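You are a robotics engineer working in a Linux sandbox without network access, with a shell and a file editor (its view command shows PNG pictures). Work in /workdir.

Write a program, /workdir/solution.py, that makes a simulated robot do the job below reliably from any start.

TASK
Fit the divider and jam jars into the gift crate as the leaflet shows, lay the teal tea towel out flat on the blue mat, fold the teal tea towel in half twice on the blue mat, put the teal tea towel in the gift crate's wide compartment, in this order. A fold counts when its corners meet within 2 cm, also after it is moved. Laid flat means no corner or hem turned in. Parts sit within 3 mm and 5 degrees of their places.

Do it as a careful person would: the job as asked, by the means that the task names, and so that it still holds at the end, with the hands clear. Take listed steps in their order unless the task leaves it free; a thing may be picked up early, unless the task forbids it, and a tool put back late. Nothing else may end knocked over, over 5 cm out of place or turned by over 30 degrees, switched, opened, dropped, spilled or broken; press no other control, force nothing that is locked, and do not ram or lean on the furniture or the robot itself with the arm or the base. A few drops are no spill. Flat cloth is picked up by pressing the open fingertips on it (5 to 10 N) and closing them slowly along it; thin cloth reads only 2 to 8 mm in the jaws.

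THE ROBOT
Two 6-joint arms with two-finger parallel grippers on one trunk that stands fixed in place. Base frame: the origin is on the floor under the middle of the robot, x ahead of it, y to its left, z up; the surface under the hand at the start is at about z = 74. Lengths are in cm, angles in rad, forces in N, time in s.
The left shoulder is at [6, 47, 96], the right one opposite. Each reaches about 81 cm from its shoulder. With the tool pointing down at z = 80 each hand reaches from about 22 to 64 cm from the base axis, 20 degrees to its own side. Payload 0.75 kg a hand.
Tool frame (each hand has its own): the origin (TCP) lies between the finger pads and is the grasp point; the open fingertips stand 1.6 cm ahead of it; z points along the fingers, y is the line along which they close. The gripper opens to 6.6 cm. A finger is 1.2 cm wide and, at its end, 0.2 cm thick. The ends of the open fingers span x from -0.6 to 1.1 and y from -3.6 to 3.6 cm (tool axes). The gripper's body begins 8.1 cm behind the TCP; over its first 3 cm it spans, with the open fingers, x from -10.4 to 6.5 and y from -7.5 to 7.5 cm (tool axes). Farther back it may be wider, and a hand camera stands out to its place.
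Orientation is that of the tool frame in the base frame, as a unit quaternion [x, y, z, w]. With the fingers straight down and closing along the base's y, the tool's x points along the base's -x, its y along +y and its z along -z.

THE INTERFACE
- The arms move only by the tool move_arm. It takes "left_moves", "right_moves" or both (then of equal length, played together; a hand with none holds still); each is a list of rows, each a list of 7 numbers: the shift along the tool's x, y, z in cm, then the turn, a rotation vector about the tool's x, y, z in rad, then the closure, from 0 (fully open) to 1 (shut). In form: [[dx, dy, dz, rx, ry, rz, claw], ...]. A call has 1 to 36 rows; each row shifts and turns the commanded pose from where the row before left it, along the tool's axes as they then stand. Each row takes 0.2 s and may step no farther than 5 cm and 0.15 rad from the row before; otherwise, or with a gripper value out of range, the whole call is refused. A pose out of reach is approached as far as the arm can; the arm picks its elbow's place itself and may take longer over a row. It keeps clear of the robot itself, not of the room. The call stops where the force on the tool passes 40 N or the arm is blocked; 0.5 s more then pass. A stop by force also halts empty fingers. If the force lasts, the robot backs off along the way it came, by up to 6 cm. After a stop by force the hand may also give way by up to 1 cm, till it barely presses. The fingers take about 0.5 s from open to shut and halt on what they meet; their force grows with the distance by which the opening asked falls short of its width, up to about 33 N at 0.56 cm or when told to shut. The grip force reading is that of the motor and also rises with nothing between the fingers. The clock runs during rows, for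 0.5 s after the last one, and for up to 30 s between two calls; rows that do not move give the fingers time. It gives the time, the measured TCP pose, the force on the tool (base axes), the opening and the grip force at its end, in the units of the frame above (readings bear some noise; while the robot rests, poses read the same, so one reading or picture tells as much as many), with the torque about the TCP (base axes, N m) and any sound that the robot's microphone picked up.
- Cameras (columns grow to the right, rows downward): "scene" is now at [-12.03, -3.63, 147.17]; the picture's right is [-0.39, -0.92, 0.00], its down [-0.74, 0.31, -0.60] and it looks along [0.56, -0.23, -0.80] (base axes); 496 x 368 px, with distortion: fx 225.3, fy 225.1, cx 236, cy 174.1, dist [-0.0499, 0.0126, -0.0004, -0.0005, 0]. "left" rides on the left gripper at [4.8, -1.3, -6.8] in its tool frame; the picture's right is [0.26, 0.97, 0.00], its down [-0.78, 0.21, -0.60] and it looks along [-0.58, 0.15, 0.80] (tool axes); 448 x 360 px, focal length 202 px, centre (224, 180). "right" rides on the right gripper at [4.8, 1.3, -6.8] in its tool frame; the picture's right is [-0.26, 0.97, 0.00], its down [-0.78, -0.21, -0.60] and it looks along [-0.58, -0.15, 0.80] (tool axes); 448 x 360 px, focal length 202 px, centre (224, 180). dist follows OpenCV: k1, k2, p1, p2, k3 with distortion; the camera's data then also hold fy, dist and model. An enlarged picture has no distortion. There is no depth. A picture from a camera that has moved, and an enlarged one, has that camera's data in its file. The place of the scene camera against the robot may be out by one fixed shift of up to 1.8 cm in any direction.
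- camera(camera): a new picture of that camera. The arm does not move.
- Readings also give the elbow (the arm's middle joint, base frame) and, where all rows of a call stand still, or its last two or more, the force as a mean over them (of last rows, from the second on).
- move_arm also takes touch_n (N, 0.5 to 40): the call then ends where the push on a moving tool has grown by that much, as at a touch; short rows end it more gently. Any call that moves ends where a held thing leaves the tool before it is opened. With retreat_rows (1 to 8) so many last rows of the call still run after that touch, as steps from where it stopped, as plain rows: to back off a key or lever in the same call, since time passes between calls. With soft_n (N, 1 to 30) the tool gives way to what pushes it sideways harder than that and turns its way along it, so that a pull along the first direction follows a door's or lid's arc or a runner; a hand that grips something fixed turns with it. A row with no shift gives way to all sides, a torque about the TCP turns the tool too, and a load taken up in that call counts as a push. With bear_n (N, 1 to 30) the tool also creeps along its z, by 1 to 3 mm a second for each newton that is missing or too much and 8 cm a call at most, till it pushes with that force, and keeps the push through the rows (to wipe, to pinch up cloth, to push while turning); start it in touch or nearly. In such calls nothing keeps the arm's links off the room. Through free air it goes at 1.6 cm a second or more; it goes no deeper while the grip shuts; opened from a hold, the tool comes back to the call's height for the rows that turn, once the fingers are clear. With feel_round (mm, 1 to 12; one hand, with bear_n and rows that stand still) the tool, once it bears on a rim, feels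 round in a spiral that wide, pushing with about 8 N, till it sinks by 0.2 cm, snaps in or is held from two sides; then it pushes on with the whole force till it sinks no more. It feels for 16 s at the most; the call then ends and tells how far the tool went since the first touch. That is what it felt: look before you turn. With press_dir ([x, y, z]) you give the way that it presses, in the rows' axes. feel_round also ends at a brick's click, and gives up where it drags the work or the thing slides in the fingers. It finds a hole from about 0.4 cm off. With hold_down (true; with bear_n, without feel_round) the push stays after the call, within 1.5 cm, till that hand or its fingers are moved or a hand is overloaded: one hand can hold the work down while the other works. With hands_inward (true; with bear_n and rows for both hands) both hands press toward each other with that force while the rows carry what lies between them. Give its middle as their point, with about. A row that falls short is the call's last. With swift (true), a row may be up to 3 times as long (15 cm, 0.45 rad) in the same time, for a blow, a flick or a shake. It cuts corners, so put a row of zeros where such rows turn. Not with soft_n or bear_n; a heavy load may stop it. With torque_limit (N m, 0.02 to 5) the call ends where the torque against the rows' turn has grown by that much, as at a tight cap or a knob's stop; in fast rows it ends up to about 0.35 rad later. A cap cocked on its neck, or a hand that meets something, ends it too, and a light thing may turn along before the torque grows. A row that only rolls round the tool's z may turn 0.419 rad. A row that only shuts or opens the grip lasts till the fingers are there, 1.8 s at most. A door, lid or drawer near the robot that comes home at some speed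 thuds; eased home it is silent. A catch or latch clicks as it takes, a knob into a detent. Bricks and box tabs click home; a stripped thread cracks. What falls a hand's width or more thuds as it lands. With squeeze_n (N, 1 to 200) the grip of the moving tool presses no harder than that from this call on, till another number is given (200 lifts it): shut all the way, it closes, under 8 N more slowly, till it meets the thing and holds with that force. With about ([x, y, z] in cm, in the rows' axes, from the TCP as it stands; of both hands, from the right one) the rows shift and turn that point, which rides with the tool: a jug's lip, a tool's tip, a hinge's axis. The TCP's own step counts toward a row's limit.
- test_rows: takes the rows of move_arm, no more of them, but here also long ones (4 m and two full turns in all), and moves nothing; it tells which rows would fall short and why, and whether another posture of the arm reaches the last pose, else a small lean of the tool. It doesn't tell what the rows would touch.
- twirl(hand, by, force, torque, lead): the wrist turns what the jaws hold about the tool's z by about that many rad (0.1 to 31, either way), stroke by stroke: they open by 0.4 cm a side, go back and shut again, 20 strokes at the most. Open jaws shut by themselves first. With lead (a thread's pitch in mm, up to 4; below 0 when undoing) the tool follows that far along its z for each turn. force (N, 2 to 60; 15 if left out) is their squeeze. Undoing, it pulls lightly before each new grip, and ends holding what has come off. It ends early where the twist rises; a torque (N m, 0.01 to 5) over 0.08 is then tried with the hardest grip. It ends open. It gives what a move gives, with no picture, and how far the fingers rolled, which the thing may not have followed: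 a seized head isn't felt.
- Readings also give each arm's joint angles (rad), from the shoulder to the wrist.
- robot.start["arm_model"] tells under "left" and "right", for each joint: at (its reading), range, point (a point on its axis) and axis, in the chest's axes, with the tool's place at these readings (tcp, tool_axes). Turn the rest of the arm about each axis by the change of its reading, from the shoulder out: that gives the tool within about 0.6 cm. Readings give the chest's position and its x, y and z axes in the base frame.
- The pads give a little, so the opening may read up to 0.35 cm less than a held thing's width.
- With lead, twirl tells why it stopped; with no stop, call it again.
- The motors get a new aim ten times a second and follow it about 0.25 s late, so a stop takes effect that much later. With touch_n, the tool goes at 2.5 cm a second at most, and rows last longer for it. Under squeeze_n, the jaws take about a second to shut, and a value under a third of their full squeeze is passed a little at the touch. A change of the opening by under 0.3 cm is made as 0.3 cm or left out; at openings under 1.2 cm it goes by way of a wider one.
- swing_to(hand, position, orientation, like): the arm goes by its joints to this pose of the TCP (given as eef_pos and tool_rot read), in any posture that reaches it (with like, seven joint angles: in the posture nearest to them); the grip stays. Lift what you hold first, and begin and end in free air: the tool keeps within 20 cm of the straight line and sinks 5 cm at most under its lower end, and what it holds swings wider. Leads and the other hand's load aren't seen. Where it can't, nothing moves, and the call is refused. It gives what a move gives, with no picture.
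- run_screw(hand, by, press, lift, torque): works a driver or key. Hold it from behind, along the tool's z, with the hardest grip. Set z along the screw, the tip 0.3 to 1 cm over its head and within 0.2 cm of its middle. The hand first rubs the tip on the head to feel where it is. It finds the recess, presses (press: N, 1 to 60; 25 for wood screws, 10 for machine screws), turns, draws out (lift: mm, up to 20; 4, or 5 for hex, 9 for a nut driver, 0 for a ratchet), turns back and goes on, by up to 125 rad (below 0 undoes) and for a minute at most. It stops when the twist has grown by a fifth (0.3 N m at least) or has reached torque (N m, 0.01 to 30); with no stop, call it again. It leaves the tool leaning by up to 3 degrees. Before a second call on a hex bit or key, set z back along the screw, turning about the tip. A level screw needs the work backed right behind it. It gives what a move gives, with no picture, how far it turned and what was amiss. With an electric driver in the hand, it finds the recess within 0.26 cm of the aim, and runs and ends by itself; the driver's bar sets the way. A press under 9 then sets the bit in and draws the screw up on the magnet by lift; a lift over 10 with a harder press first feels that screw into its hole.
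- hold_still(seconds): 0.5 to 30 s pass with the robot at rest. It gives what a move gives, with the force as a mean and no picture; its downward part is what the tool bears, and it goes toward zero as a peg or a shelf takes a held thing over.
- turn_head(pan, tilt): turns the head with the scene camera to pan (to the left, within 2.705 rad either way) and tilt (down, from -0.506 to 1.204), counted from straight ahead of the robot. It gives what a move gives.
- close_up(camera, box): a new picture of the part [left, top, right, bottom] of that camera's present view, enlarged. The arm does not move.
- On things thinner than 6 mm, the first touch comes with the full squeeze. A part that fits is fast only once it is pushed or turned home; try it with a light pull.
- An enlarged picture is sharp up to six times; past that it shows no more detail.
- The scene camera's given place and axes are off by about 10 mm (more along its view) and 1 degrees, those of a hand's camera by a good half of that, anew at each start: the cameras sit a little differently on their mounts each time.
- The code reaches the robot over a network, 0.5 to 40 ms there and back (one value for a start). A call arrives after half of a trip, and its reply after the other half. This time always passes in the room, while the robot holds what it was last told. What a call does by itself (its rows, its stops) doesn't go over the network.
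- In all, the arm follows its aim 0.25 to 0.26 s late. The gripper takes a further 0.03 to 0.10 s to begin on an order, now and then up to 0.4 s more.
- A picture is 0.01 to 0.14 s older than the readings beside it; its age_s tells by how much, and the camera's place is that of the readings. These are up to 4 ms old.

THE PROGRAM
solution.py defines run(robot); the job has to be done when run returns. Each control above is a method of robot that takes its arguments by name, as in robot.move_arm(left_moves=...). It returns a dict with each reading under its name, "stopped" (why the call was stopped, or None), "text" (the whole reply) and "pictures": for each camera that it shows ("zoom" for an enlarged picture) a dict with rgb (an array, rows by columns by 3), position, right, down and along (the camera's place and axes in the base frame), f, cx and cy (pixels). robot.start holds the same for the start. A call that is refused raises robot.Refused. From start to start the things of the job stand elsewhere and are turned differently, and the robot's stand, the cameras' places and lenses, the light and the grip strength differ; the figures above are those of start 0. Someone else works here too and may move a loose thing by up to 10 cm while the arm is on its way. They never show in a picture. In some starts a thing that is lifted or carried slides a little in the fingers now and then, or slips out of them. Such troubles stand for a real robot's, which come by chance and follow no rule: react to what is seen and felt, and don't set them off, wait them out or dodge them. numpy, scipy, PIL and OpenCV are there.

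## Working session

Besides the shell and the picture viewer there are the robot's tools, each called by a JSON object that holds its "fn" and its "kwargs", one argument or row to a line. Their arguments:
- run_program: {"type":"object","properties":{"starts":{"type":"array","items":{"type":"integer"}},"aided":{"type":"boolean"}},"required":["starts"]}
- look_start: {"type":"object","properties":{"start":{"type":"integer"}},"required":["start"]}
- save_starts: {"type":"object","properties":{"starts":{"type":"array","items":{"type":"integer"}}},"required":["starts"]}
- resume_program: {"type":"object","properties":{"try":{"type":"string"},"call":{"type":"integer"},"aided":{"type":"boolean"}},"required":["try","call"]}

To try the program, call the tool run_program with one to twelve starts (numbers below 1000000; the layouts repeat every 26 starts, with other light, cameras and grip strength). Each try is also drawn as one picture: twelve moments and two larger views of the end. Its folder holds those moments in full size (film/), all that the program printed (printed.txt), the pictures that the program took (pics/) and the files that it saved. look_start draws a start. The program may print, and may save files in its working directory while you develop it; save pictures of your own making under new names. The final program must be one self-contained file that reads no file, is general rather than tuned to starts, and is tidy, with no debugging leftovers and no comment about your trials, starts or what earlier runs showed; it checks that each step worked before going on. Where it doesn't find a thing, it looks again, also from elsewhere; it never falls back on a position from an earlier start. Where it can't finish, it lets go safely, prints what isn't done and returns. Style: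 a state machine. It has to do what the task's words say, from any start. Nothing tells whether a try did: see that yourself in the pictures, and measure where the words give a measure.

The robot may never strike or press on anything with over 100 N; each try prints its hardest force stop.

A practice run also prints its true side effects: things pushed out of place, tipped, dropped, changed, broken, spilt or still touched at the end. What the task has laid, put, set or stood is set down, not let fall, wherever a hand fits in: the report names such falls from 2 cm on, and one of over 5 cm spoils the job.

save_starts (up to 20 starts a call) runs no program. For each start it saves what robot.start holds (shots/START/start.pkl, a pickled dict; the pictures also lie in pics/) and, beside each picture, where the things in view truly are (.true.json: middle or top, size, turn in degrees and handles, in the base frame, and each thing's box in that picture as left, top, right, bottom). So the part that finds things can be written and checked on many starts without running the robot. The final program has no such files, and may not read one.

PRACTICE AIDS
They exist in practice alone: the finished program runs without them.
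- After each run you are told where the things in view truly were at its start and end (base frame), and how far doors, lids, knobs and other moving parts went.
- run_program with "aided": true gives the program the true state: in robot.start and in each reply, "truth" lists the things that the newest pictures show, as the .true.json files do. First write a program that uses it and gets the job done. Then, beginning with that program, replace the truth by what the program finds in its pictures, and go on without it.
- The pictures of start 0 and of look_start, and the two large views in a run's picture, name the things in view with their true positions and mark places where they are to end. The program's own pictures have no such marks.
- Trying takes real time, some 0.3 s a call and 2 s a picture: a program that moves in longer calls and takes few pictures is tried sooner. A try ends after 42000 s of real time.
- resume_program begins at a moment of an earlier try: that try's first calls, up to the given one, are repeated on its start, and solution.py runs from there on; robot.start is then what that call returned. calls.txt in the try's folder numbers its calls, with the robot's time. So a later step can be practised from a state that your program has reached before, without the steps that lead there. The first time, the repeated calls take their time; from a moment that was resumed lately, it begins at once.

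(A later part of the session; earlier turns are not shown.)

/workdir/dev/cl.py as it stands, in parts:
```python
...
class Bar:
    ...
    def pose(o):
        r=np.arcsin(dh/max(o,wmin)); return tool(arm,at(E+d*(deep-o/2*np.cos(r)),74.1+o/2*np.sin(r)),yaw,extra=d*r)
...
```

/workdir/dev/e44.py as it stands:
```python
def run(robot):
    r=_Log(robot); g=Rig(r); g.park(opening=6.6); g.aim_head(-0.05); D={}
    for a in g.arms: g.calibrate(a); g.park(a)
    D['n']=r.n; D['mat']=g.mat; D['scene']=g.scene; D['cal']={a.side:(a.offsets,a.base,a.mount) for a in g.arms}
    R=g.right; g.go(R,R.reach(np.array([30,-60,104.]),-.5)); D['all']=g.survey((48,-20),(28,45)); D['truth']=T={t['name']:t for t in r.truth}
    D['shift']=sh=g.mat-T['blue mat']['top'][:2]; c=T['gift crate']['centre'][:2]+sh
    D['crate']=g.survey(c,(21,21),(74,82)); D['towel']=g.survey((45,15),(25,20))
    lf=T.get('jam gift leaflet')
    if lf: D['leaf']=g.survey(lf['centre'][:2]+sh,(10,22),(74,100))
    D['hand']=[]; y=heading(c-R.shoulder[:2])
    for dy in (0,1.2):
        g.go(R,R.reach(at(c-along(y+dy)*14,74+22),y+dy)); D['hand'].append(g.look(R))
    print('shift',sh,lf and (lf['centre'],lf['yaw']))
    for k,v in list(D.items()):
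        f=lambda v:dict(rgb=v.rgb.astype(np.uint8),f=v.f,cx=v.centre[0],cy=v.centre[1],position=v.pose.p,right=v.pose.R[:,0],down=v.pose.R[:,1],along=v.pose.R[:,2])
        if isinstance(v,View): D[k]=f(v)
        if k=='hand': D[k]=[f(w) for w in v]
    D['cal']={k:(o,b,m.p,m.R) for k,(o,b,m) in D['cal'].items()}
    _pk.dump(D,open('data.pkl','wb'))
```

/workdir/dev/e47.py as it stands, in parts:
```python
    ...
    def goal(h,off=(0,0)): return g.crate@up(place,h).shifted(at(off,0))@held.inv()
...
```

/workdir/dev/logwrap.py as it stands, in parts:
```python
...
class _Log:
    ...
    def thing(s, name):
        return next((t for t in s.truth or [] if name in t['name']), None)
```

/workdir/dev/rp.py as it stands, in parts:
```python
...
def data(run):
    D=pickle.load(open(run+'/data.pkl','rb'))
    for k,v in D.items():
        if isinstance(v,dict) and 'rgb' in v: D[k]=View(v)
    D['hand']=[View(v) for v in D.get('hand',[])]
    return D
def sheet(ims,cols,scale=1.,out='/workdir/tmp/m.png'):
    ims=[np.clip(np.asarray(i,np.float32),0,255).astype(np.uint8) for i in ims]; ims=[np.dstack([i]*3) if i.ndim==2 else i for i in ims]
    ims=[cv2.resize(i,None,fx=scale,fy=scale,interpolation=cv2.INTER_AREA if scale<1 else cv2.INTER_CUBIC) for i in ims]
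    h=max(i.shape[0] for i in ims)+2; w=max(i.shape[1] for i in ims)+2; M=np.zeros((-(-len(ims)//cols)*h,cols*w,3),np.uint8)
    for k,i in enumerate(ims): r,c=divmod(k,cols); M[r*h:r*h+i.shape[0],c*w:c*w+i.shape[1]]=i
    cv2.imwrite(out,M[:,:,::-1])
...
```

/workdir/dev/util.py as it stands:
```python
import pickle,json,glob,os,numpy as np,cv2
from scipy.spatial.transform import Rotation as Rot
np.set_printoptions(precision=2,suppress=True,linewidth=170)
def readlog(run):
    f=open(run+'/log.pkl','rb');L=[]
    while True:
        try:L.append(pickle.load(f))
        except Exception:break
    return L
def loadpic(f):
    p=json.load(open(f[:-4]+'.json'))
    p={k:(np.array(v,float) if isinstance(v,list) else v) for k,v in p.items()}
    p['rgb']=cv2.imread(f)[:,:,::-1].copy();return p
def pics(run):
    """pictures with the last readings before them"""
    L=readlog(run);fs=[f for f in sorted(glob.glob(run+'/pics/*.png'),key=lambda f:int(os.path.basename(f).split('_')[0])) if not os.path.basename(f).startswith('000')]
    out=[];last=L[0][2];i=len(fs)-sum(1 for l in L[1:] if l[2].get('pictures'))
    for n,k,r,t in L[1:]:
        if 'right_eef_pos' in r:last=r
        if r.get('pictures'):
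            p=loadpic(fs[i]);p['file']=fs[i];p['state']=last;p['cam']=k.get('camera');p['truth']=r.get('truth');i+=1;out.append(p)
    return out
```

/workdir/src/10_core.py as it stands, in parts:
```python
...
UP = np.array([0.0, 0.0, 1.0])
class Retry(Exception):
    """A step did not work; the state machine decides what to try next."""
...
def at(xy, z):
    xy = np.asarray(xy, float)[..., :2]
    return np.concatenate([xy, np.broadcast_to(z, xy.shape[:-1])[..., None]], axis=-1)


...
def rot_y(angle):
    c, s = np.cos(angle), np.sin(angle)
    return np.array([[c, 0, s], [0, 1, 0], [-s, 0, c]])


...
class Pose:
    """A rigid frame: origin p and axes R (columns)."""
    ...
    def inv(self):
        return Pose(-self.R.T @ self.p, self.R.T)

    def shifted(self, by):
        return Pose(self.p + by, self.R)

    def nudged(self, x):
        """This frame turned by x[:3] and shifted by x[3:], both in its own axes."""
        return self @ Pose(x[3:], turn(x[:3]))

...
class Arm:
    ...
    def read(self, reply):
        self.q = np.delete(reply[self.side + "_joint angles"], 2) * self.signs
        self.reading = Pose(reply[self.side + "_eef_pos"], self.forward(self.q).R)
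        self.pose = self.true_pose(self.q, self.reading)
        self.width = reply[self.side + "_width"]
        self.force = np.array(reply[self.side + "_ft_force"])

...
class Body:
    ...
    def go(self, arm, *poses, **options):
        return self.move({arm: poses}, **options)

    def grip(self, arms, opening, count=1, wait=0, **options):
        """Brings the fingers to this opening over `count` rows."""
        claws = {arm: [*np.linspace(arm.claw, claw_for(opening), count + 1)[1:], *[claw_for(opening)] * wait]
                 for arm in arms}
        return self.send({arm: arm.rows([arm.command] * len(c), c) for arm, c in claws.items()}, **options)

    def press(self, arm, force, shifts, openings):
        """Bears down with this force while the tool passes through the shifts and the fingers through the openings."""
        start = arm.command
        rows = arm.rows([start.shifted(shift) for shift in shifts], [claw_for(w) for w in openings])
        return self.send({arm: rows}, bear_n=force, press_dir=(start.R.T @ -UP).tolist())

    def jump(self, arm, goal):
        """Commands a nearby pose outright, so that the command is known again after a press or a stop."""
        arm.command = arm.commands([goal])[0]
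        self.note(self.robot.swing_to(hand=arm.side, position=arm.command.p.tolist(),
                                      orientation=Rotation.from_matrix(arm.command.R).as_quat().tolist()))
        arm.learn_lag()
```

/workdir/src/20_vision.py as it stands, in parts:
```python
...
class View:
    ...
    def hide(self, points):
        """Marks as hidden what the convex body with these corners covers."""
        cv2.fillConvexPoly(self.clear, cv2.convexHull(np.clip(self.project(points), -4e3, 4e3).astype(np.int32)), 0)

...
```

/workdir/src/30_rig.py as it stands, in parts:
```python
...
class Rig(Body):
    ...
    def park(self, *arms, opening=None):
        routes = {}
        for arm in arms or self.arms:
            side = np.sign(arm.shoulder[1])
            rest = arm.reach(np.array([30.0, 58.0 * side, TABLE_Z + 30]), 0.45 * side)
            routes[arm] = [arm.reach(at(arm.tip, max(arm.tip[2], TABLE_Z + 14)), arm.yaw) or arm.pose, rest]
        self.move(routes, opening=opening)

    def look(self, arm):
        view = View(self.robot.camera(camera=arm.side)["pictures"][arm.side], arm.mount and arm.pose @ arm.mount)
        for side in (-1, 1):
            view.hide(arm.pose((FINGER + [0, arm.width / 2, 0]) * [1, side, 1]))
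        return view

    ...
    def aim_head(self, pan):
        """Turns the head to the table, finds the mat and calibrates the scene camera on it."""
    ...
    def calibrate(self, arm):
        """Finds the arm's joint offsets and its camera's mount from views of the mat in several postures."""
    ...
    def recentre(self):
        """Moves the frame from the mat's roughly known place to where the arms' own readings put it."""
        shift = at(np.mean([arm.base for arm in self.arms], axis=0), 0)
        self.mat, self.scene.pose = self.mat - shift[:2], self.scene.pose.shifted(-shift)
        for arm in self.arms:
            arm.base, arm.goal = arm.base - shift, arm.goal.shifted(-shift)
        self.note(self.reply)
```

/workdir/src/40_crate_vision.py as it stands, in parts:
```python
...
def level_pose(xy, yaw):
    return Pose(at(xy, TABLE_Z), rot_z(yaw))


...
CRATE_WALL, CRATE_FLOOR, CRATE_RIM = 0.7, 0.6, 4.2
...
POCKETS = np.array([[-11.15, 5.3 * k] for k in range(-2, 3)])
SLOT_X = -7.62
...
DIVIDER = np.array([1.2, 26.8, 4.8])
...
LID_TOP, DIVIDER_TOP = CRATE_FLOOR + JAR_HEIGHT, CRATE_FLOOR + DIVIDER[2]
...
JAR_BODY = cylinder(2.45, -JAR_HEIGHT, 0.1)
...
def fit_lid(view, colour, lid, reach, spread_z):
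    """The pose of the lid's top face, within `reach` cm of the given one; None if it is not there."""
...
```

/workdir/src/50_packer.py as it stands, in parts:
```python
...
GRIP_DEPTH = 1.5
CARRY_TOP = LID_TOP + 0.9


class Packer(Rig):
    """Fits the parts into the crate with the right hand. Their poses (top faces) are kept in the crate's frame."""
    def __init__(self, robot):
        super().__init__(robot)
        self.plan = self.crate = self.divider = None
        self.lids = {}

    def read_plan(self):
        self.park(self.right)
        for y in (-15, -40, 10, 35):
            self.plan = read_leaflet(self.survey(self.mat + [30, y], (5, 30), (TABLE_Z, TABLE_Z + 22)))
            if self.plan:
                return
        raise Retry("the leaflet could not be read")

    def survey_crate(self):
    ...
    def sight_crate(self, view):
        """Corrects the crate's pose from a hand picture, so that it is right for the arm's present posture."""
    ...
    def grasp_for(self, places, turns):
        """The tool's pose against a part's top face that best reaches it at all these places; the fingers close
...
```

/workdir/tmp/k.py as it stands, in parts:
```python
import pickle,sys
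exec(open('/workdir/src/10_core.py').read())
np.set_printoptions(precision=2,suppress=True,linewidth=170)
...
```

```bash
cd /workdir; cat dev/e47.py; echo ------; cat dev/e45.py; echo -----; cat dev/logwrap.py; cat dev/mk.sh; echo ----; cat dev/rp.py
```

```text
def pack(v): return dict(rgb=v.rgb.astype(np.uint8),f=v.f,cx=v.centre[0],cy=v.centre[1],position=v.pose.p,right=v.pose.R[:,0],down=v.pose.R[:,1],along=v.pose.R[:,2])
def run(robot):
    r=_Log(robot); g=Packer(r); g.park(opening=6.6); g.aim_head(-0.05)
    for a in g.arms: g.calibrate(a); g.park(a)
    g.recentre(); g.read_plan(); g.survey_crate(); R=g.right; print(g.plan,list(g.lids))
    col='yellow'; place=Pose(at(POCKETS[1],LID_TOP)); lid=g.lids[col]; up=lambda P,h:P.shifted(UP*h)
    G=g.grasp_for([up(P,h) for P in(lid,place) for h in(0,8)],[-.6,-.3,0,.3,.6]); print(G.p,G.yaw)
    g.go(R,up(g.crate@lid@G,12),up(g.crate@lid@G,4),opening=5.8); v=g.look(R); L=fit_lid(v,col,g.crate@lid,.9,.1); print(L.p-(g.crate@lid).p)
    g.go(R,up(L@G,1.2),step=1.2); g.go(R,L@G,step=.6); g.grip([R],0); held=R.pose.inv()@L; del g.lids[col]
    g.go(R,up(L@G,8),up(g.crate@place@G,8),step=2.5)
    def sight():
        nonlocal held
        v=g.look(R); L=fit_lid(v,col,R.pose@held,.6,.15); held=R.pose.inv()@L; v.hide(L(JAR_BODY)); g.sight_crate(v); print('   held',held.p,'%.2f'%fit_lid.share)
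    def goal(h,off=(0,0)): return g.crate@up(place,h).shifted(at(off,0))@held.inv()
    def foot(): return g.crate.inv()((R.pose@held)([0,0,-6.8]))-at(POCKETS[1],.6)
    sight()
    for mode in(dict(),dict(feel_round=4)):
      for off in((0,0),(.15,0),(0,.15),(-.25,0),(0,-.25),(.35,0),(0,.35)):
        g.go(R,goal(3.6,off),step=1); sight(); g.go(R,goal(2.9,off),step=.4); g.go(R,goal(2.3,off),step=.4); f0=foot(); t0=g.reply['time_s']
        st=g.send({R:R.rows([R.command]*10,[1]*10)},bear_n=3,press_dir=(R.command.R.T@-UP).tolist(),**mode); f1=foot()
        print(mode,off,f0,'->',f1,R.force,round(g.reply['time_s']-t0,1),st or '',g.reply['text'][:170].split('\n')[0] if mode else '')
        g.jump(R,up(R.pose,.6)); g.go(R,up(R.pose,4.2-foot()[2]),step=1)
------
def pack(v): return dict(rgb=v.rgb.astype(np.uint8),f=v.f,cx=v.centre[0],cy=v.centre[1],position=v.pose.p,right=v.pose.R[:,0],down=v.pose.R[:,1],along=v.pose.R[:,2])
def run(robot):
    r=_Log(robot); g=Rig(r); g.park(opening=6.6); g.aim_head(-0.05); D={'hand':[],'tags':[]}
    for a in g.arms: g.calibrate(a); g.park(a)
    g.recentre()
    D['n']=r.n; D['mat']=g.mat; D['scene']=g.scene; D['cal']={a.side:(a.offsets,a.base,a.mount.p,a.mount.R) for a in g.arms}
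    R=g.right; D['all']=g.survey((48,-20),(28,45)); D['truth']=T={t['name']:t for t in r.truth}
    D['shift']=sh=g.mat-T['blue mat']['top'][:2]; o=crate_outline(D['all']); print('shift',sh,'n',r.n)
    D['crate']=g.survey(o[0],(21,21),(74,82)); T.update({t['name']:t for t in r.truth}); D['towel']=g.survey((45,15),(25,20)); T.update({t['name']:t for t in r.truth})
    D['leaf']=g.survey((75,-22),(5,33),(74,98)); C=find_crate(D['crate'],*o)
    def shot(tag):
        nonlocal C
        v=g.look(R); Q=fit_crate(v,C,.4,(8,5,3,2)); D['hand'].append(pack(v)); D['tags'].append((tag,C.p,C.R,R.pose.p,R.pose.R))
        print(tag,'share %.2f'%fit_crate.share,Q and Q.p-C.p,Q and np.degrees(rotvec_of(Q.R@C.R.T)),'w',R.width,'miss',R.pose.p-R.goal.p); C=Q or C
    def P(x,y,z): return R.reach(C([x,y,z]),yaw,level=True)
    try:
        yaw=C.yaw+np.pi/2; rad=heading(C.p-R.shoulder); yaw=rad+wrap(2*(yaw-rad))/2
        g.go(R,P(-2.5,0,16),P(-2.5,0,8),opening=2.8); shot('over div'); g.go(R,P(-2.5,0,3.9),step=1.5); g.grip([R],0); shot('div held')
        g.go(R,P(-2.5,0,7.4),step=1); g.go(R,P(SLOT_X,0,7.4),step=1.5); shot('over slot'); g.go(R,P(SLOT_X,0,7.4),step=1); shot('over slot 2')
        g.go(R,P(SLOT_X,0,6.4),step=.5,free=False); print(' z',C.inv()(R.tip),R.force); g.go(R,P(SLOT_X,0,4.0),step=.8,free=False); print(' z',C.inv()(R.tip),R.force); shot('div in')
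        g.grip([R],2.8); g.go(R,P(SLOT_X,0,9.5)); 
        for n,xy,k in (('quince',(2.8,8.8),1),('strawberry',(9.3,4.5),0),('rhubarb',(2.8,-8.8),3)):
            g.go(R,P(*xy,10),opening=5.8); shot('over '+n); g.go(R,P(*xy,5.9),step=1.5); g.grip([R],0); shot('held')
            g.go(R,P(*xy,13.6),P(*POCKETS[k],13.6),P(*POCKETS[k],8.7),step=2); shot('over pocket'); g.go(R,P(*POCKETS[k],8.7),step=1); shot('over pocket 2')
            g.go(R,P(*POCKETS[k],7.3),step=.5,free=False); print(' z',C.inv()(R.tip),R.force); g.go(R,P(*POCKETS[k],6),step=.8,free=False); print(' z',C.inv()(R.tip),R.force)
            g.grip([R],5.4); g.go(R,P(*POCKETS[k],10))
        g.park(R); D['end']=g.survey(o[0],(21,21),(74,82)); D['truth2']={t['name']:t for t in r.truth}
    finally:
        _pk.dump({k:pack(v) if isinstance(v,View) else v for k,v in D.items()},open('data.pkl','wb'))
-----


import pickle as _pk, time as _tm
np.set_printoptions(precision=2, suppress=True, linewidth=170)
class _Log:
    def __init__(s, robot):
        s.r = robot; s.start = robot.start; s.Refused = robot.Refused; s.f = open('log.pkl', 'wb'); s.n = 0
        s.truth = robot.start.get('truth')
        _pk.dump(('start', {}, s.strip(robot.start), 0), s.f)
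    def strip(s, r):
        r = dict(r); r['pictures'] = {c: {k: v for k, v in p.items() if k != 'rgb'} for c, p in r.get('pictures', {}).items()}; return r
    def __getattr__(s, name):
        def f(**k):
            t = _tm.time(); s.n += 1; r = getattr(s.r, name)(**k); s.truth = r.get('truth')
            _pk.dump((name, k, s.strip(r), _tm.time() - t), s.f); s.f.flush(); return r
        return f
    def thing(s, name):
        return next((t for t in s.truth or [] if name in t['name']), None)
#!/bin/bash
# mk.sh eN [extra files]
cd /workdir; e=$1; shift; cat src/[0-8]*.py dev/logwrap.py "$@" dev/$e.py > solution.py
----
"""Offline helpers: load the sources, replay a logged run."""
import glob,os,pickle,json,sys,numpy as np,cv2
sys.path.insert(0,'/workdir/dev')
from util import readlog,loadpic
for _f in sorted(glob.glob('/workdir/src/[0-8]*.py')): exec(compile(open(_f).read(),_f,'exec'))
np.set_printoptions(precision=2,suppress=True,linewidth=170)
class End(Exception): pass
class Replay:
    class Refused(Exception): pass
    def __init__(s,run):
        s.L=readlog(run); s.start=s.L[0][2]; s.n=0
        fs=[f for f in sorted(glob.glob(run+'/pics/*.png'),key=lambda f:int(os.path.basename(f).split('_')[0])) if not os.path.basename(f).startswith('000')]
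        ns=[n for n,l in enumerate(s.L) if n and l[2].get('pictures')]; s.files=dict(zip(ns,fs[len(fs)-len(ns):]))
    def __getattr__(s,name):
        def f(**k):
            s.n+=1
            if s.n>=len(s.L) or s.L[s.n][0]!=name: raise End(s.n,name)
            r=dict(s.L[s.n][2]); s.truth=r.get('truth')
            if r.get('pictures'): r['pictures']={c:dict(p,rgb=cv2.imread(s.files[s.n])[:,:,::-1].copy()) for c,p in r['pictures'].items()}
            return r
        return f
def data(run):
    D=pickle.load(open(run+'/data.pkl','rb'))
    for k,v in D.items():
        if isinstance(v,dict) and 'rgb' in v: D[k]=View(v)
    D['hand']=[View(v) for v in D.get('hand',[])]
    return D
def sheet(ims,cols,scale=1.,out='/workdir/tmp/m.png'):
    ims=[np.clip(np.asarray(i,np.float32),0,255).astype(np.uint8) for i in ims]; ims=[np.dstack([i]*3) if i.ndim==2 else i for i in ims]
    ims=[cv2.resize(i,None,fx=scale,fy=scale,interpolation=cv2.INTER_AREA if scale<1 else cv2.INTER_CUBIC) for i in ims]
    h=max(i.shape[0] for i in ims)+2; w=max(i.shape[1] for i in ims)+2; M=np.zeros((-(-len(ims)//cols)*h,cols*w,3),np.uint8)
    for k,i in enumerate(ims): r,c=divmod(k,cols); M[r*h:r*h+i.shape[0],c*w:c*w+i.shape[1]]=i
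    cv2.imwrite(out,M[:,:,::-1])
def dots(im,px,col=(255,0,0),r=1):
    im=np.ascontiguousarray(im,np.float32).copy()
    for u in np.reshape(px,(-1,2)): cv2.circle(im,tuple(np.clip(u,-999,9999).round().astype(int).tolist()),r,col,-1)
    return im
```

```bash
cd /workdir; cat runs/080_start209/printed.txt | cut -c1-200 | head -80; echo; cat runs/080_start0/printed.txt | cut -c1-200 | head -70
```

```text
cell [2. 0.] [125.65  89.59  82.81]
cell [ 0. -2.] [491.99 337.28 302.76]
cal left 9 0.5517387952417607 [-0.44 -0.08  0.25  1.54  2.12  1.51] [0.67 1.38 0.06]
cell [2. 0.] [453.28 354.26 301.64]
cal right 9 0.6768035716842746 [-0.22  0.18 -0.87  1.4  -0.05 -3.53] [-0.28  1.19 -0.09]
['red', 'yellow', 'green', 'pink', 'purple'] ['red', 'yellow', 'green', 'purple', 'pink']
[ 0. -0.  0.] 1.5707963267948968
[ 0.3  -0.02 -0.16]
   crate 0.95 [ 0.09 -0.35  0.01]
   held [-0.06  0.04 -0.19] 0.97
   crate 0.99 [ 0.2   0.14 -0.02]
   held [-0.08  0.02 -0.14] 0.76
{} (0, 0) [0.06 0.16 2.31] -> [0.13 0.15 1.54] [ 1.  -0.1  5.8] 2.5  
   crate 0.97 [ 0.   -0.03 -0.07]
   held [-0.08  0.02 -0.14] 0.94
{} (0.15, 0) [ 0.04 -0.04  2.15] -> [ 0.09 -0.04  1.35] [ 0.6 -0.1  4.9] 2.5  
   crate 0.98 [-0.07  0.01 -0.04]
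   held [-0.13 -0.    0.02] 0.91
{} (0, 0.15) [-0.03  0.17  2.34] -> [-0.05  0.14  1.61] [0.6 0.6 5.8] 2.6  
   crate 0.99 [0.   0.04 0.01]
   held [-0.13  0.01  0.04] 0.97
{} (-0.25, 0) [-0.38  0.08  2.37] -> [-0.33  0.12  2.06] [ 0.3 -1.7  6.6] 2.6  
   crate 1.00 [ 0.06 -0.05  0.07]
   held [-0.13 -0.    0.04] 0.88
{} (0, -0.25) [-0.05 -0.28  2.31] -> [ 0.06 -0.2   1.89] [0.6 1.8 8.8] 2.5  
   crate 1.00 [-0.08  0.02 -0.07]
   held [-0.11 -0.01 -0.02] 0.85
{} (0.35, 0) [0.36 0.04 2.29] -> [0.41 0.03 2.09] [ 1.1  0.  10.2] 2.5  
   crate 1.00 [0.04 0.01 0.06]
   held [-0.12  0.    0.01] 0.94
{} (0, 0.35) [-0.13  0.38  2.32] -> [-0.05  0.37  2.02] [ 0.2 -0.1  7.1] 2.5  
   crate 1.00 [ 0.01 -0.02 -0.03]
   held [-0.13  0.01  0.01] 1.00
{'feel_round': 4} (0, 0) [-0.04 -0.07  2.28] -> [-0.14 -0.19  0.08] [12.6 -6.8 12.3] 22.7  time_s: 162.4
   crate 0.98 [-0.14 -0.06 -0.05]
   held [-0.1   0.   -0.01] 0.97
{'feel_round': 4} (0.15, 0) [ 0.13 -0.    2.22] -> [ 0.14 -0.09  0.08] [-3.3  0.8  5.3] 6.5 stopped in row 10 (right hand): it sank and bears again, or is held from two sides; the commanded pose is no
   crate 0.98 [-0.06  0.02  0.01]
   held [-0.1   0.02 -0.01] 0.97
{'feel_round': 4} (0, 0.15) [0.03 0.15 2.27] -> [-0.23 -0.36  0.08] [10.6  9.3  9.1] 22.6  time_s: 201.4
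   crate 0.99 [-0.5  -0.16  0.02]
   held [-0.14  0.01  0.02] 1.00
{'feel_round': 4} (-0.25, 0) [-0.27 -0.04  2.27] -> [-0.08 -0.17  0.04] [-2.9  0.8  3.4] 7.0 stopped in row 10 (right hand): it sank and bears again, or is held from two sides; the commanded pose is n
   crate 1.00 [-0.03 -0.02  0.01]
   held [-0.17  0.01  0.05] 1.00
{'feel_round': 4} (0, -0.25) [-0.09 -0.36  2.33] -> [ 0.14 -0.29  0.02] [-3.5  0.9  3.9] 7.9 stopped in row 10 (right hand): it sank and bears again, or is held from two sides; the commanded pose is n
   crate 1.00 [-0.02 -0.01 -0.01]
   held [-0.18  0.01  0.05] 1.00
{'feel_round': 4} (0.35, 0) [0.3  0.05 2.31] -> [0.26 0.03 0.  ] [-4.1  0.9  4.2] 6.6 stopped in row 10 (right hand): it sank and bears again, or is held from two sides; the commanded pose is now the 
   crate 0.97 [ 0.    0.03 -0.06]
   held [-0.14  0.01  0.02] 1.00
{'feel_round': 4} (0, 0.35) [-0.02  0.34  2.31] -> [ 0.28 -0.39  0.27] [-2.7  0.   6. ] 15.5 stopped in row 10 (right hand): it sank and bears again, or is held from two sides; the commanded pose is n

cell [0. 0.] [113.09  92.69  84.42]
cell [0. 0.] [386.84 318.23 295.85]
cal left 9 0.25274432726121177 [-0.6  -0.06  0.03  1.57  0.02  1.24] [ 0.59 -0.49 -0.02]
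cell [-2.  0.] [376.94 328.86 291.97]
cal right 9 0.23707910819414674 [-0.03  0.03 -0.06 -0.2   1.23  1.92] [ 0.88 -0.41 -0.04]
['red', 'yellow', 'green', 'pink', 'purple'] ['red', 'yellow', 'green', 'purple', 'pink']
[ 0. -0.  0.] 1.5707963267948968
[-0.01 -0.16 -0.01]
   crate 0.93 [ 0.02 -0.03 -0.03]
   held [-0.23  0.01  0.16] 0.74
   crate 0.78 [-0.05 -0.09  0.02]
   held [-0.14  0.03  0.08] 0.79
{} (0, 0) [-0.08 -0.06  2.47] -> [-0.08 -0.09  0.54] [3.8 0.5 4. ] 2.5  
   crate 0.80 [-0.32  0.    0.04]
   held [-0.23  0.03  0.15] 0.76
{} (0.15, 0) [ 0.03 -0.01  2.41] -> [ 0.01 -0.11  0.44] [6.3 0.7 3.6] 2.5  
   crate 0.84 [ 0.01  0.03 -0.01]
   held [-0.3   0.02  0.21] 0.74
{} (0, 0.15) [-0.04  0.14  2.36] -> [-0.06  0.14  1.74] [-3.9  0.6  5.8] 2.6  
   crate 0.80 [ 0.01  0.02 -0.1 ]
   held [-0.26  0.03  0.2 ] 0.68
{} (-0.25, 0) [-0.21  0.    2.3 ] -> [-0.23 -0.04  1.78] [10.9  0.7  5. ] 2.5  
   crate 0.80 [-0.01 -0.02  0.06]
   held [-0.2   0.03  0.13] 0.76
{} (0, -0.25) [ 0.03 -0.29  2.25] -> [ 0.04 -0.29  0.22] [5.2 0.2 3.5] 2.6  
   crate 0.86 [-0.03  0.02  0.01]
   held [-0.24  0.03  0.17] 0.71
{} (0.35, 0) [0.39 0.01 2.32] -> [0.31 0.02 1.87] [1.6 0.8 4.3] 2.5  
   crate 0.82 [ 0.04 -0.1   0.  ]
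   held [-0.19  0.03  0.13] 0.74
{} (0, 0.35) [0.1  0.38 2.19] -> [-0.04  0.37  1.87] [-4.4 -0.1  7.1] 2.5  
   crate 0.76 [-0.01  0.05 -0.01]
   held [-0.19  0.03  0.13] 0.74
{'feel_round': 4} (0, 0) [ 0.01 -0.09  2.33] -> [ 0.11 -0.36 -0.12] [-6.2 -2.8  6.7] 19.1  time_s: 158.2
   crate 0.88 [0.01 0.03 0.02]
   held [-0.25  0.03  0.18] 0.71
{'feel_round': 4} (0.15, 0) [0.36 0.05 2.01] -> [-0.28 -0.4  -0.15] [ 8.8 -1.7  8.9] 19.5  time_s: 182.8
   crate 0.80 [0.13 0.01 0.02]
   held [-0.19  0.04  0.12] 0.73
{'feel_round': 4} (0, 0.15) [0.03 0.18 2.24] -> [ 0.05 -0.87  0.13] [-6.4 -2.2  1.8] 18.1 stopped in row 10 (right hand): it sank and bears again, or is held from two sides; the commanded pose is now 
   crate 0.70 [ 0.07 -0.    0.01]
   held [ 0.22  0.09 -0.12] 0.90
{'feel_round': 4} (-0.25, 0) [-0.25 -0.06  2.42] -> [-0.37 -0.3   1.62] [-6.6 -1.3  5.9] 17.3  time_s: 228.7
   crate 0.84 [ 0.34 -0.06 -0.06]
   held [ 0.12  0.1  -0.01] 0.84
{'feel_round': 4} (0, -0.25) [ 0.02 -0.31  2.31] -> [-0.02 -1.14  1.  ] [-15.  -1.  -1.] 10.9 stopped in row 10 (right hand): it sank and bears again, or is held from two sides; the commanded pose is 
Traceback (most recent call last):
  File "solution.py", line 889, in run
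    g.go(R,goal(3.6,off),step=1); sight(); g.go(R,goal(2.9,off),step=.4); g.go(R,goal(2.3,off),step=.4); f0=foot(); t0=g.reply['time_s']
                                  ~~~~~^^
  File "solution.py", line 883, in sight
    v=g.look(R); L=fit_lid(v,col,R.pose@held,.6,.15); held=R.pose.inv()@L; v.hide(L(JAR_BODY)); g.sight_crate(v); print('   held',held.p,'%.2f'%fit_lid.share)
                                                           ~~~~~~~~~~~~^~
  File "solution.py", line 80, in __matmul__
    return Pose(self.p + self.R @ other.p, self.R @ other.R)
                                  ^^^^^^^
AttributeError: 'NoneType' object has no attribute 'p'
```

View /workdir/start0/pics/000_scene.png

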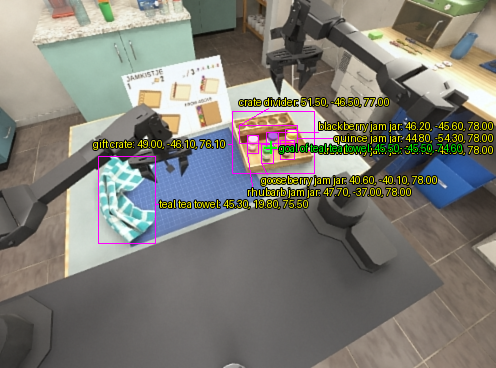

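```bash
cd /workdir; cat > tmp/v.py <<'E'
exec(open('/workdir/dev/rp.py').read())
D=data('runs/078_start209'); print([t[0] for t in D['tags']])
sheet([D['crate'].rgb,D['end'].rgb,D['hand'][0].rgb,D['hand'][2].rgb],2,1.5)
E
python3 tmp/v.py
```

```text
['over div', 'div held', 'over slot', 'over slot 2', 'div in', 'over quince', 'held', 'over pocket', 'over pocket 2', 'over strawberry', 'held', 'over pocket', 'over pocket 2', 'over rhubarb', 'held', 'over pocket', 'over pocket 2']
```

View /workdir/tmp/m.png

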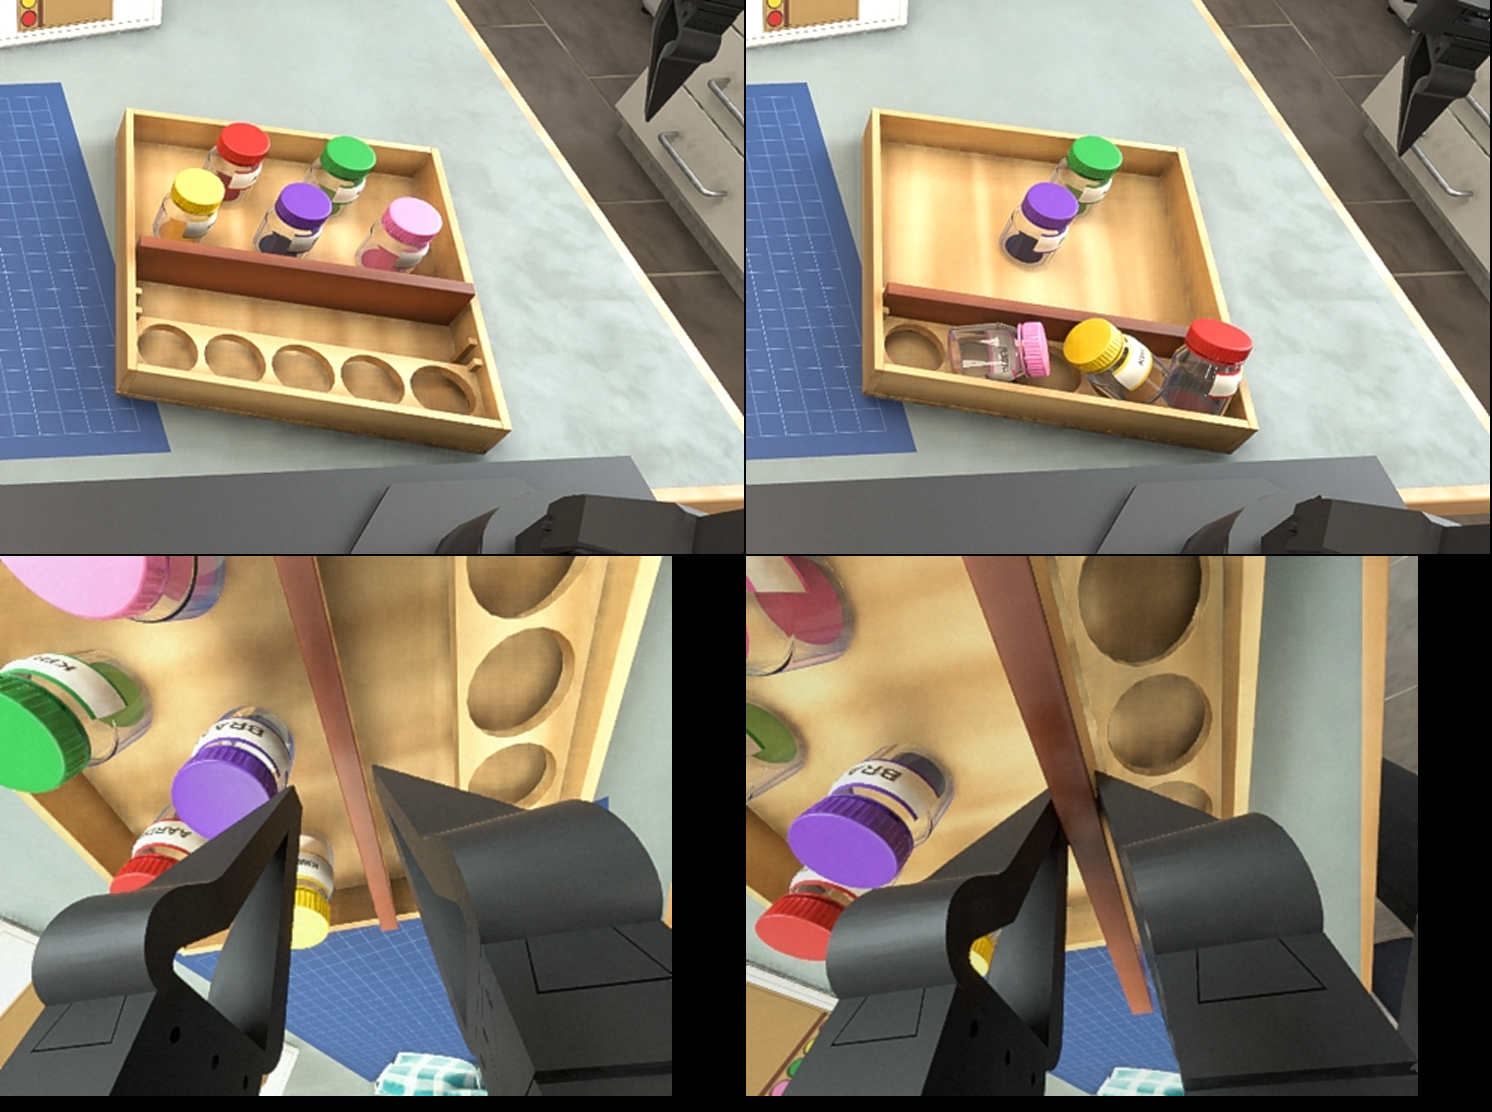

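```bash
cd /workdir; python3 - <<'E'
s=open('src/10_core.py').read()
s=s.replace('''    def nudged(self, x):
        """This frame turned''','''    def raised(self, height):
        return self.shifted(height * UP)

    def nudged(self, x):
        """This frame turned''')
open('src/10_core.py','w').write(s)
s=open('src/50_packer.py').read()
s+='''
    # -- holding

    def approach(self, pose, opening):
        self.go(self.right, pose.raised(12), pose.raised(4), opening=opening)
        return self.look(self.right)

    def take(self, part, grasp, width):
        """Grips the part whose top face is at this pose."""
        arm = self.right
        stopped = self.go(arm, (part @ grasp).raised(1.2), step=1.2) or self.go(arm, part @ grasp, step=0.6)
        self.grip_width = arm.width
        if not stopped:
            self.grip([arm], 0)
        print('   take', arm.width, arm.pose.p - arm.goal.p, stopped)  # DBG
        if stopped or abs(arm.width - width) > 0.35:
            self.let_go(width + 1.2)
            raise Retry("the grip missed")
        self.held = arm.pose.inv() @ part

    def let_go(self, opening):
        arm = self.right
        self.grip([arm], opening, count=3, wait=1)
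        self.held = None
        self.jump(arm, arm.pose.raised(0.8))
        self.go(arm, arm.pose.raised(6), step=1.5)

    def carry(self, *places, **options):
        """Takes the held part through these poses."""
        width = self.right.width
        stopped = self.go(self.right, *(self.crate @ place @ self.held.inv() for place in places), **options)
        if self.right.width < width - 0.5:
            self.held = None
            raise Retry("a part slipped out of the fingers")
        return stopped

    @property
    def carried(self):
        """The held part's pose in the crate's frame."""
        return self.crate.inv() @ self.right.pose @ self.held

    def seat(self, force, top):
        """Presses the held part down for as long as it sinks; tells how far it stays above the height `top`."""
        for _ in range(6):
            before = self.carried.p[2]
            self.press(self.right, force, np.zeros((8, 3)), [0] * 8)
            print('     seat', self.carried.p, self.right.force)  # DBG
            if self.carried.p[2] > before - 0.12 or self.carried.p[2] < top + 0.1:
                break
        return self.carried.p[2] - top

    # -- the divider

    def fit_divider(self):
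        arm, slot = self.right, Pose([SLOT_X, 0.0, DIVIDER_TOP])
        grasp = self.grasp_for([self.divider, slot, slot.raised(4)], [0.0])
        view = self.approach(self.crate @ self.divider @ grasp, 3.2)
        self.sight_crate(view)
        near = [self.crate @ self.divider.nudged([0, 0, a, x, 0, 0])
                for x in np.arange(-0.9, 1, 0.15) for a in np.linspace(-0.03, 0.03, 5)]
        divider = fit_divider(view, near, np.array([1e-3, 1e-3, 0.02, 0.3, 0.3, 0.05]))
        if divider is None:
            raise Retry("the divider is not where it was")
        self.take(divider, grasp, DIVIDER[0] - 0.1)
        self.held = Pose(self.held.p * [1, 0, 1], grasp.R.T)
        start = self.carried
        self.carry(start.raised(RIB_CLEARANCE), step=1.0)
        for attempt in range(3):
            self.carry(slot.shifted([1.0, 0, RIB_CLEARANCE]), step=1.0)
            self.divider = self.carried
            self.sight_crate(self.look(arm))
            tilted = Pose([SLOT_X, 0, CRATE_FLOOR + RIB_CLEARANCE + 0.05], rot_y(-0.1)) @ Pose(DIVIDER[2] * UP)
            self.carry(tilted.shifted([0.35, 0, 0]), step=0.4)
            print('   tilted', self.carried([0, 0, -4.8]), arm.force)  # DBG
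            self.carry(tilted.shifted([0.3, 0, -0.55]), tilted.shifted([-0.1, 0, -0.8]), step=0.15, free=False)
            print('   slid', self.carried([0, 0, -4.8]), arm.force)  # DBG
            self.carry(slot.raised(RIB_CLEARANCE - 1.2), step=0.2, free=False)
            print('   straight', self.carried([0, 0, -4.8]), arm.force)  # DBG
            if self.seat(4, DIVIDER_TOP) < 0.4:
                break
            self.jump(arm, arm.pose.raised(0.5))
        self.let_go(2.6)

    # -- the jars

    def place_of(self, colour):
        return Pose(at(POCKETS[self.plan.index(colour)], LID_TOP))

    def sight_jar(self, colour):
        """Looks where the jar sits in the fingers and where the crate is."""
        view = self.look(self.right)
        lid = fit_lid(view, colour, self.right.pose @ self.held, 0.6, 0.15)
        if lid is None:
            raise Retry("the jar does not show in the fingers")
        self.held = self.right.pose.inv() @ lid
        print('   held', self.held.p, '%.2f' % fit_lid.share, end='')  # DBG
        view.hide(lid(JAR_BODY))
        return self.sight_crate(view)

    def fit_jar(self, colour):
        arm, place, lid = self.right, self.place_of(colour), self.lids.pop(colour)
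        grasp = self.grasp_for([pose.raised(h) for pose in (lid, place) for h in (0, JAR_LIFT)], np.linspace(-0.6, 0.6, 5))
        lid = fit_lid(self.approach(self.crate @ lid @ grasp, 5.8), colour, self.crate @ lid, 0.9, 0.1)
        if lid is None:
            raise Retry(f"the {colour} jar is not where it was")
        self.take(lid, grasp, JAR_WIDTH)
        self.carry(self.carried.raised(JAR_LIFT), place.raised(JAR_LIFT), step=2.5)
        self.sight_jar(colour)
        for offset in ((0, 0), (0, 0), (0.12, 0), (-0.12, 0), (0, 0.12), (0, -0.12)):
            aim = place.shifted(at(offset, 0))
            self.carry(aim.raised(3.6), step=1.0)
            self.sight_jar(colour)
            self.carry(aim.raised(2.9), step=0.4)
            self.carry(aim.raised(2.3), step=0.4)
            print('   over', self.carried([0, 0, -6.8]) - at(place.p, 0.6))  # DBG
            if self.seat(3, LID_TOP) < 0.45:
                break
            self.jump(arm, arm.pose.raised(0.6))
            self.carry(place.raised(4.4), step=1.0)
        self.lids[colour] = self.carried
        self.let_go(5.3)
'''
s=s.replace("CARRY_TOP = LID_TOP + 0.9\n","JAR_WIDTH, JAR_LIFT = 4.3, 8.0\nRIB_CLEARANCE = 3.3\n").replace("self.plan = self.crate = self.divider = None","self.plan = self.crate = self.divider = self.held = None")
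open('src/50_packer.py','w').write(s)
E
cat > dev/e48.py <<'E'
def report(g,r):
    T={t['name']:t for t in r.truth or []}
    if 'gift crate' not in T: return print('no crate truth',list(T))
    print({k:v for k,v in T['gift crate'].items() if k!='box'})
    for n,t in T.items():
        if 'jar' in n or 'divider' in n: print('  ',n,g.crate.inv()(np.array(t.get('middle') or t.get('top'))+at(g.shift,0)),{k:v for k,v in t.items() if k in('turn','tilt','size','turn_deg')})
def run(robot):
    r=_Log(robot); g=Packer(r); g.park(opening=6.6); g.aim_head(-0.05); m=r.thing('blue mat')
    for a in g.arms: g.calibrate(a); g.park(a)
    g.recentre(); g.shift=g.mat-m['top'][:2] if m else np.zeros(2); g.read_plan(); g.survey_crate(); print(g.plan,list(g.lids),r.n)
    try:
        g.fit_divider(); g.survey_crate(); print('DIV',g.divider and (g.divider.p,g.divider.yaw))
        for c in sorted(g.lids,key=lambda c:g.lids[c].p[0]):
            print(c); g.fit_jar(c)
    except Retry as e: print('RETRY',e)
    g.survey_crate(); print('END',{c:(l.p-g.place_of(c).p)[:2] for c,l in g.lids.items()},r.n,g.reply['time_s']); report(g,r)
E
bash dev/mk.sh e48
```

```text
(no output)
```

{"fn": "run_program", "kwargs": {
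  "starts": [0,4003],
  "aided": true
}}

```text
start 0: the program crashed; ended at 83 s after 52 calls; force stops 0; side effects: none; picture: runs/081_start0/film.png
truly, at the start (base frame, cm): crate divider middle [51.5, -46.5, 77.0], turned 170.0 degrees; strawberry jam jar middle [39.1, -49.0, 78.0], turned 170.0 degrees; quince jam jar middle [44.8, -54.3, 78.0], turned 170.0 degrees; gooseberry jam jar middle [40.6, -40.1, 78.0], turned 170.0 degrees; rhubarb jam jar middle [47.7, -37.0, 78.0], turned 170.0 degrees; blackberry jam jar middle [46.2, -45.6, 78.0], turned 170.0 degrees; teal tea towel middle [45.3, 19.8, 75.5], its own corners [[56.1, 5.2, 74.1], [66.2, 19.0, 74.1], [25.9, 18.1, 74.1], [34.6, 8.8, 74.1]], 37% lying open; blue mat top [45.0, -7.0, 74.0], turned -90.0 degrees; gift crate's wide compartment top [45.5, -45.5, 74.6], turned 170.0 degrees; gift crate middle [49.0, -46.1, 76.1], turned 170.0 degrees
truly, at the end (base frame, cm): crate divider middle [51.5, -46.5, 77.0], turned 170.0 degrees; strawberry jam jar middle [39.1, -49.0, 78.0], turned 170.0 degrees; quince jam jar middle [44.8, -54.3, 78.0], turned 170.0 degrees; gooseberry jam jar middle [40.6, -40.1, 78.0], turned 170.0 degrees; rhubarb jam jar middle [47.7, -37.0, 78.0], turned 170.0 degrees; blackberry jam jar middle [46.2, -45.6, 78.0], turned 170.0 degrees; teal tea towel middle [45.3, 19.8, 75.5], its own corners [[56.1, 5.2, 74.1], [66.2, 19.0, 74.1], [25.9, 18.1, 74.1], [34.6, 8.8, 74.1]], 37% lying open; blue mat top [45.0, -7.0, 74.0], turned -90.0 degrees; gift crate's wide compartment top [45.5, -45.5, 74.6], turned 170.0 degrees; gift crate middle [49.0, -46.1, 76.1], turned 170.0 degrees
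cell [0. 0.] [112.97  92.72  84.44]
cell [0. 0.] [389.67 321.73 297.76]
cal left 9 0.25359471231820846 [-0.36 -0.    0.03  1.46 -0.03  1.54] [ 0.4  -0.61  0.01]
cell [-2.  0.] [379.3  330.53 292.95]
cal right 9 0.2504901549702127 [-0.02  0.05 -0.09 -0.17  1.27  1.95] [ 0.89 -0.42 -0.04]
['red', 'yellow', 'green', 'pink', 'purple'] ['red', 'yellow', 'green', 'purple', 'pink'] 47
   crate 0.99 [-0.03 -0.01 -0.06]
RETRY the divider is not where it was
END {'red': array([20.51, 15.02]), 'yellow': array([13.99, 14.05]), 'green': array([20.51, -4.51]), 'purple': array([ 14.03, -10.67]), 'pink': array([ 13.92, -14.12])} 52 82.8
{'name': 'gift crate', 'centre': [49.0, -46.1, 76.1], 'size': [29.5, 28.4, 4.2], 'yaw': 170.0, 'tilt': 0, 'foot_top_z': [74.0, 78.2]}
Traceback (most recent call last):
  File "solution.py", line 1011, in run
    g.survey_crate(); print('END',{c:(l.p-g.place_of(c).p)[:2] for c,l in g.lids.items()},r.n,g.reply['time_s']); report(g,r)
                                                                                                                  ~~~~~~^^^^^
  File "solution.py", line 1001, in report
    if 'jar' in n or 'divider' in n: print('  ',n,g.crate.inv()(np.array(t.get('middle') or t.get('top'))+at(g.shift,0)),{k:v for k,v in t.items() if k in('turn','tilt','size','turn_deg')})
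                                                                ~~~~~~~~~~~~~~~~~~~~~~~~~~~~~~~~~~~~~~~~~^~~~~~~~~~~~~~
TypeError: unsupported operand type(s) for +: 'NoneType' and 'float'

start 4003: the program crashed; ended at 79 s after 52 calls; force stops 0; side effects: none; picture: runs/081_start4003/film.png
truly, at the start (base frame, cm): crate divider middle [42.4, -44.3, 77.0], turned -66.0 degrees; strawberry jam jar middle [51.3, -53.2, 78.0], turned -66.0 degrees; quince jam jar middle [52.6, -45.5, 78.0], turned -66.0 degrees; gooseberry jam jar middle [43.1, -56.9, 78.0], turned -66.0 degrees; rhubarb jam jar middle [36.5, -52.8, 78.0], turned -66.0 degrees; blackberry jam jar middle [44.6, -49.2, 78.0], turned -66.0 degrees; teal tea towel middle [43.6, 19.4, 75.5], its own corners [[57.0, 7.0, 74.1], [64.3, 22.5, 74.1], [24.9, 14.0, 74.1], [35.2, 6.5, 74.1]], 37% lying open; blue mat top [45.0, -7.0, 74.0], turned -90.0 degrees; gift crate's wide compartment top [44.9, -49.8, 74.6], turned -66.0 degrees; gift crate middle [43.4, -46.6, 76.1], turned -66.0 degrees
truly, at the end (base frame, cm): crate divider middle [42.4, -44.3, 77.0], turned -66.0 degrees; strawberry jam jar middle [51.3, -53.2, 78.0], turned -66.0 degrees; quince jam jar middle [52.6, -45.5, 78.0], turned -66.0 degrees; gooseberry jam jar middle [43.1, -56.9, 78.0], turned -66.0 degrees; rhubarb jam jar middle [36.5, -52.8, 78.0], turned -66.0 degrees; blackberry jam jar middle [44.6, -49.2, 78.0], turned -66.0 degrees; teal tea towel middle [43.6, 19.4, 75.5], its own corners [[57.0, 7.0, 74.1], [64.3, 22.5, 74.1], [24.9, 14.0, 74.1], [35.2, 6.5, 74.1]], 37% lying open; blue mat top [45.0, -7.0, 74.0], turned -90.0 degrees; gift crate's wide compartment top [44.9, -49.8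, 74.6], turned -66.0 degrees; gift crate middle [43.4, -46.6, 76.1], turned -66.0 degrees
cell [0. 2.] [124.59  88.16  84.39]
cell [-2.  0.] [408.97 296.26 286.72]
cal left 9 0.37092324499743323 [-0.29  0.13  0.03  0.51  3.75  1.32] [ 2.38 -1.35  0.02]
cell [0. 2.] [425.36 326.64 309.34]
cal right 9 0.3474952514333789 [-0.05  0.02 -0.03  0.5  -0.98 -2.22] [ 0.71 -1.63  0.02]
['red', 'yellow', 'green', 'pink', 'purple'] ['red', 'yellow', 'green', 'purple', 'pink'] 47
   crate 1.00 [ 0.07 -0.06 -0.08]
RETRY the divider is not where it was
END {'red': array([20.29, 15.01]), 'yellow': array([13.97, 14.12]), 'green': array([20.35, -4.53]), 'purple': array([ 13.8 , -10.64]), 'pink': array([ 13.85, -14.09])} 52 78.5
{'name': 'gift crate', 'centre': [43.4, -46.6, 76.1], 'size': [29.5, 28.4, 4.2], 'yaw': -66.0, 'tilt': 0, 'foot_top_z': [74.0, 78.2]}
Traceback (most recent call last):
  File "solution.py", line 1011, in run
    g.survey_crate(); print('END',{c:(l.p-g.place_of(c).p)[:2] for c,l in g.lids.items()},r.n,g.reply['time_s']); report(g,r)
                                                                                                                  ~~~~~~^^^^^
  File "solution.py", line 1001, in report
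    if 'jar' in n or 'divider' in n: print('  ',n,g.crate.inv()(np.array(t.get('middle') or t.get('top'))+at(g.shift,0)),{k:v for k,v in t.items() if k in('turn','tilt','size','turn_deg')})
                                                                ~~~~~~~~~~~~~~~~~~~~~~~~~~~~~~~~~~~~~~~~~^~~~~~~~~~~~~~
TypeError: unsupported operand type(s) for +: 'NoneType' and 'float'
```

```bash
cd /workdir; python3 - <<'E'
s=open('src/50_packer.py').read()
s=s.replace('''3.2)
        self.sight_crate(view)
''','''3.2)
''').replace('''            raise Retry("the divider is not where it was")
''','''            raise Retry("the divider is not where it was")
        self.sight_crate(view)
''')
open('src/50_packer.py','w').write(s)
s=open('dev/e48.py').read()
s=s.replace('''    print({k:v for k,v in T['gift crate'].items() if k!='box'})
''','''    C=level_pose(T['gift crate']['centre'][:2],np.radians(T['gift crate']['yaw']))
''').replace('''print('  ',n,g.crate.inv()(np.array(t.get('middle') or t.get('top'))+at(g.shift,0)),{k:v for k,v in t.items() if k in('turn','tilt','size','turn_deg')})''','''print(n[:5],C.inv()(t['centre']),t['tilt'],round(t['yaw']-T['gift crate']['yaw']),end='; ')''')
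open('dev/e48.py','w').write(s)
E
grep -n "sight_crate" src/50_packer.py; bash dev/mk.sh e48
```

```text
40:    def sight_crate(self, view):
126:        self.sight_crate(view)
134:            self.sight_crate(self.look(arm))
161:        return self.sight_crate(view)
```

{"fn": "resume_program", "kwargs": {
  "try": "runs/081_start0",
  "call": 0,
  "aided": true
}}

```text
refused: call: 1 to 52 in that try
```

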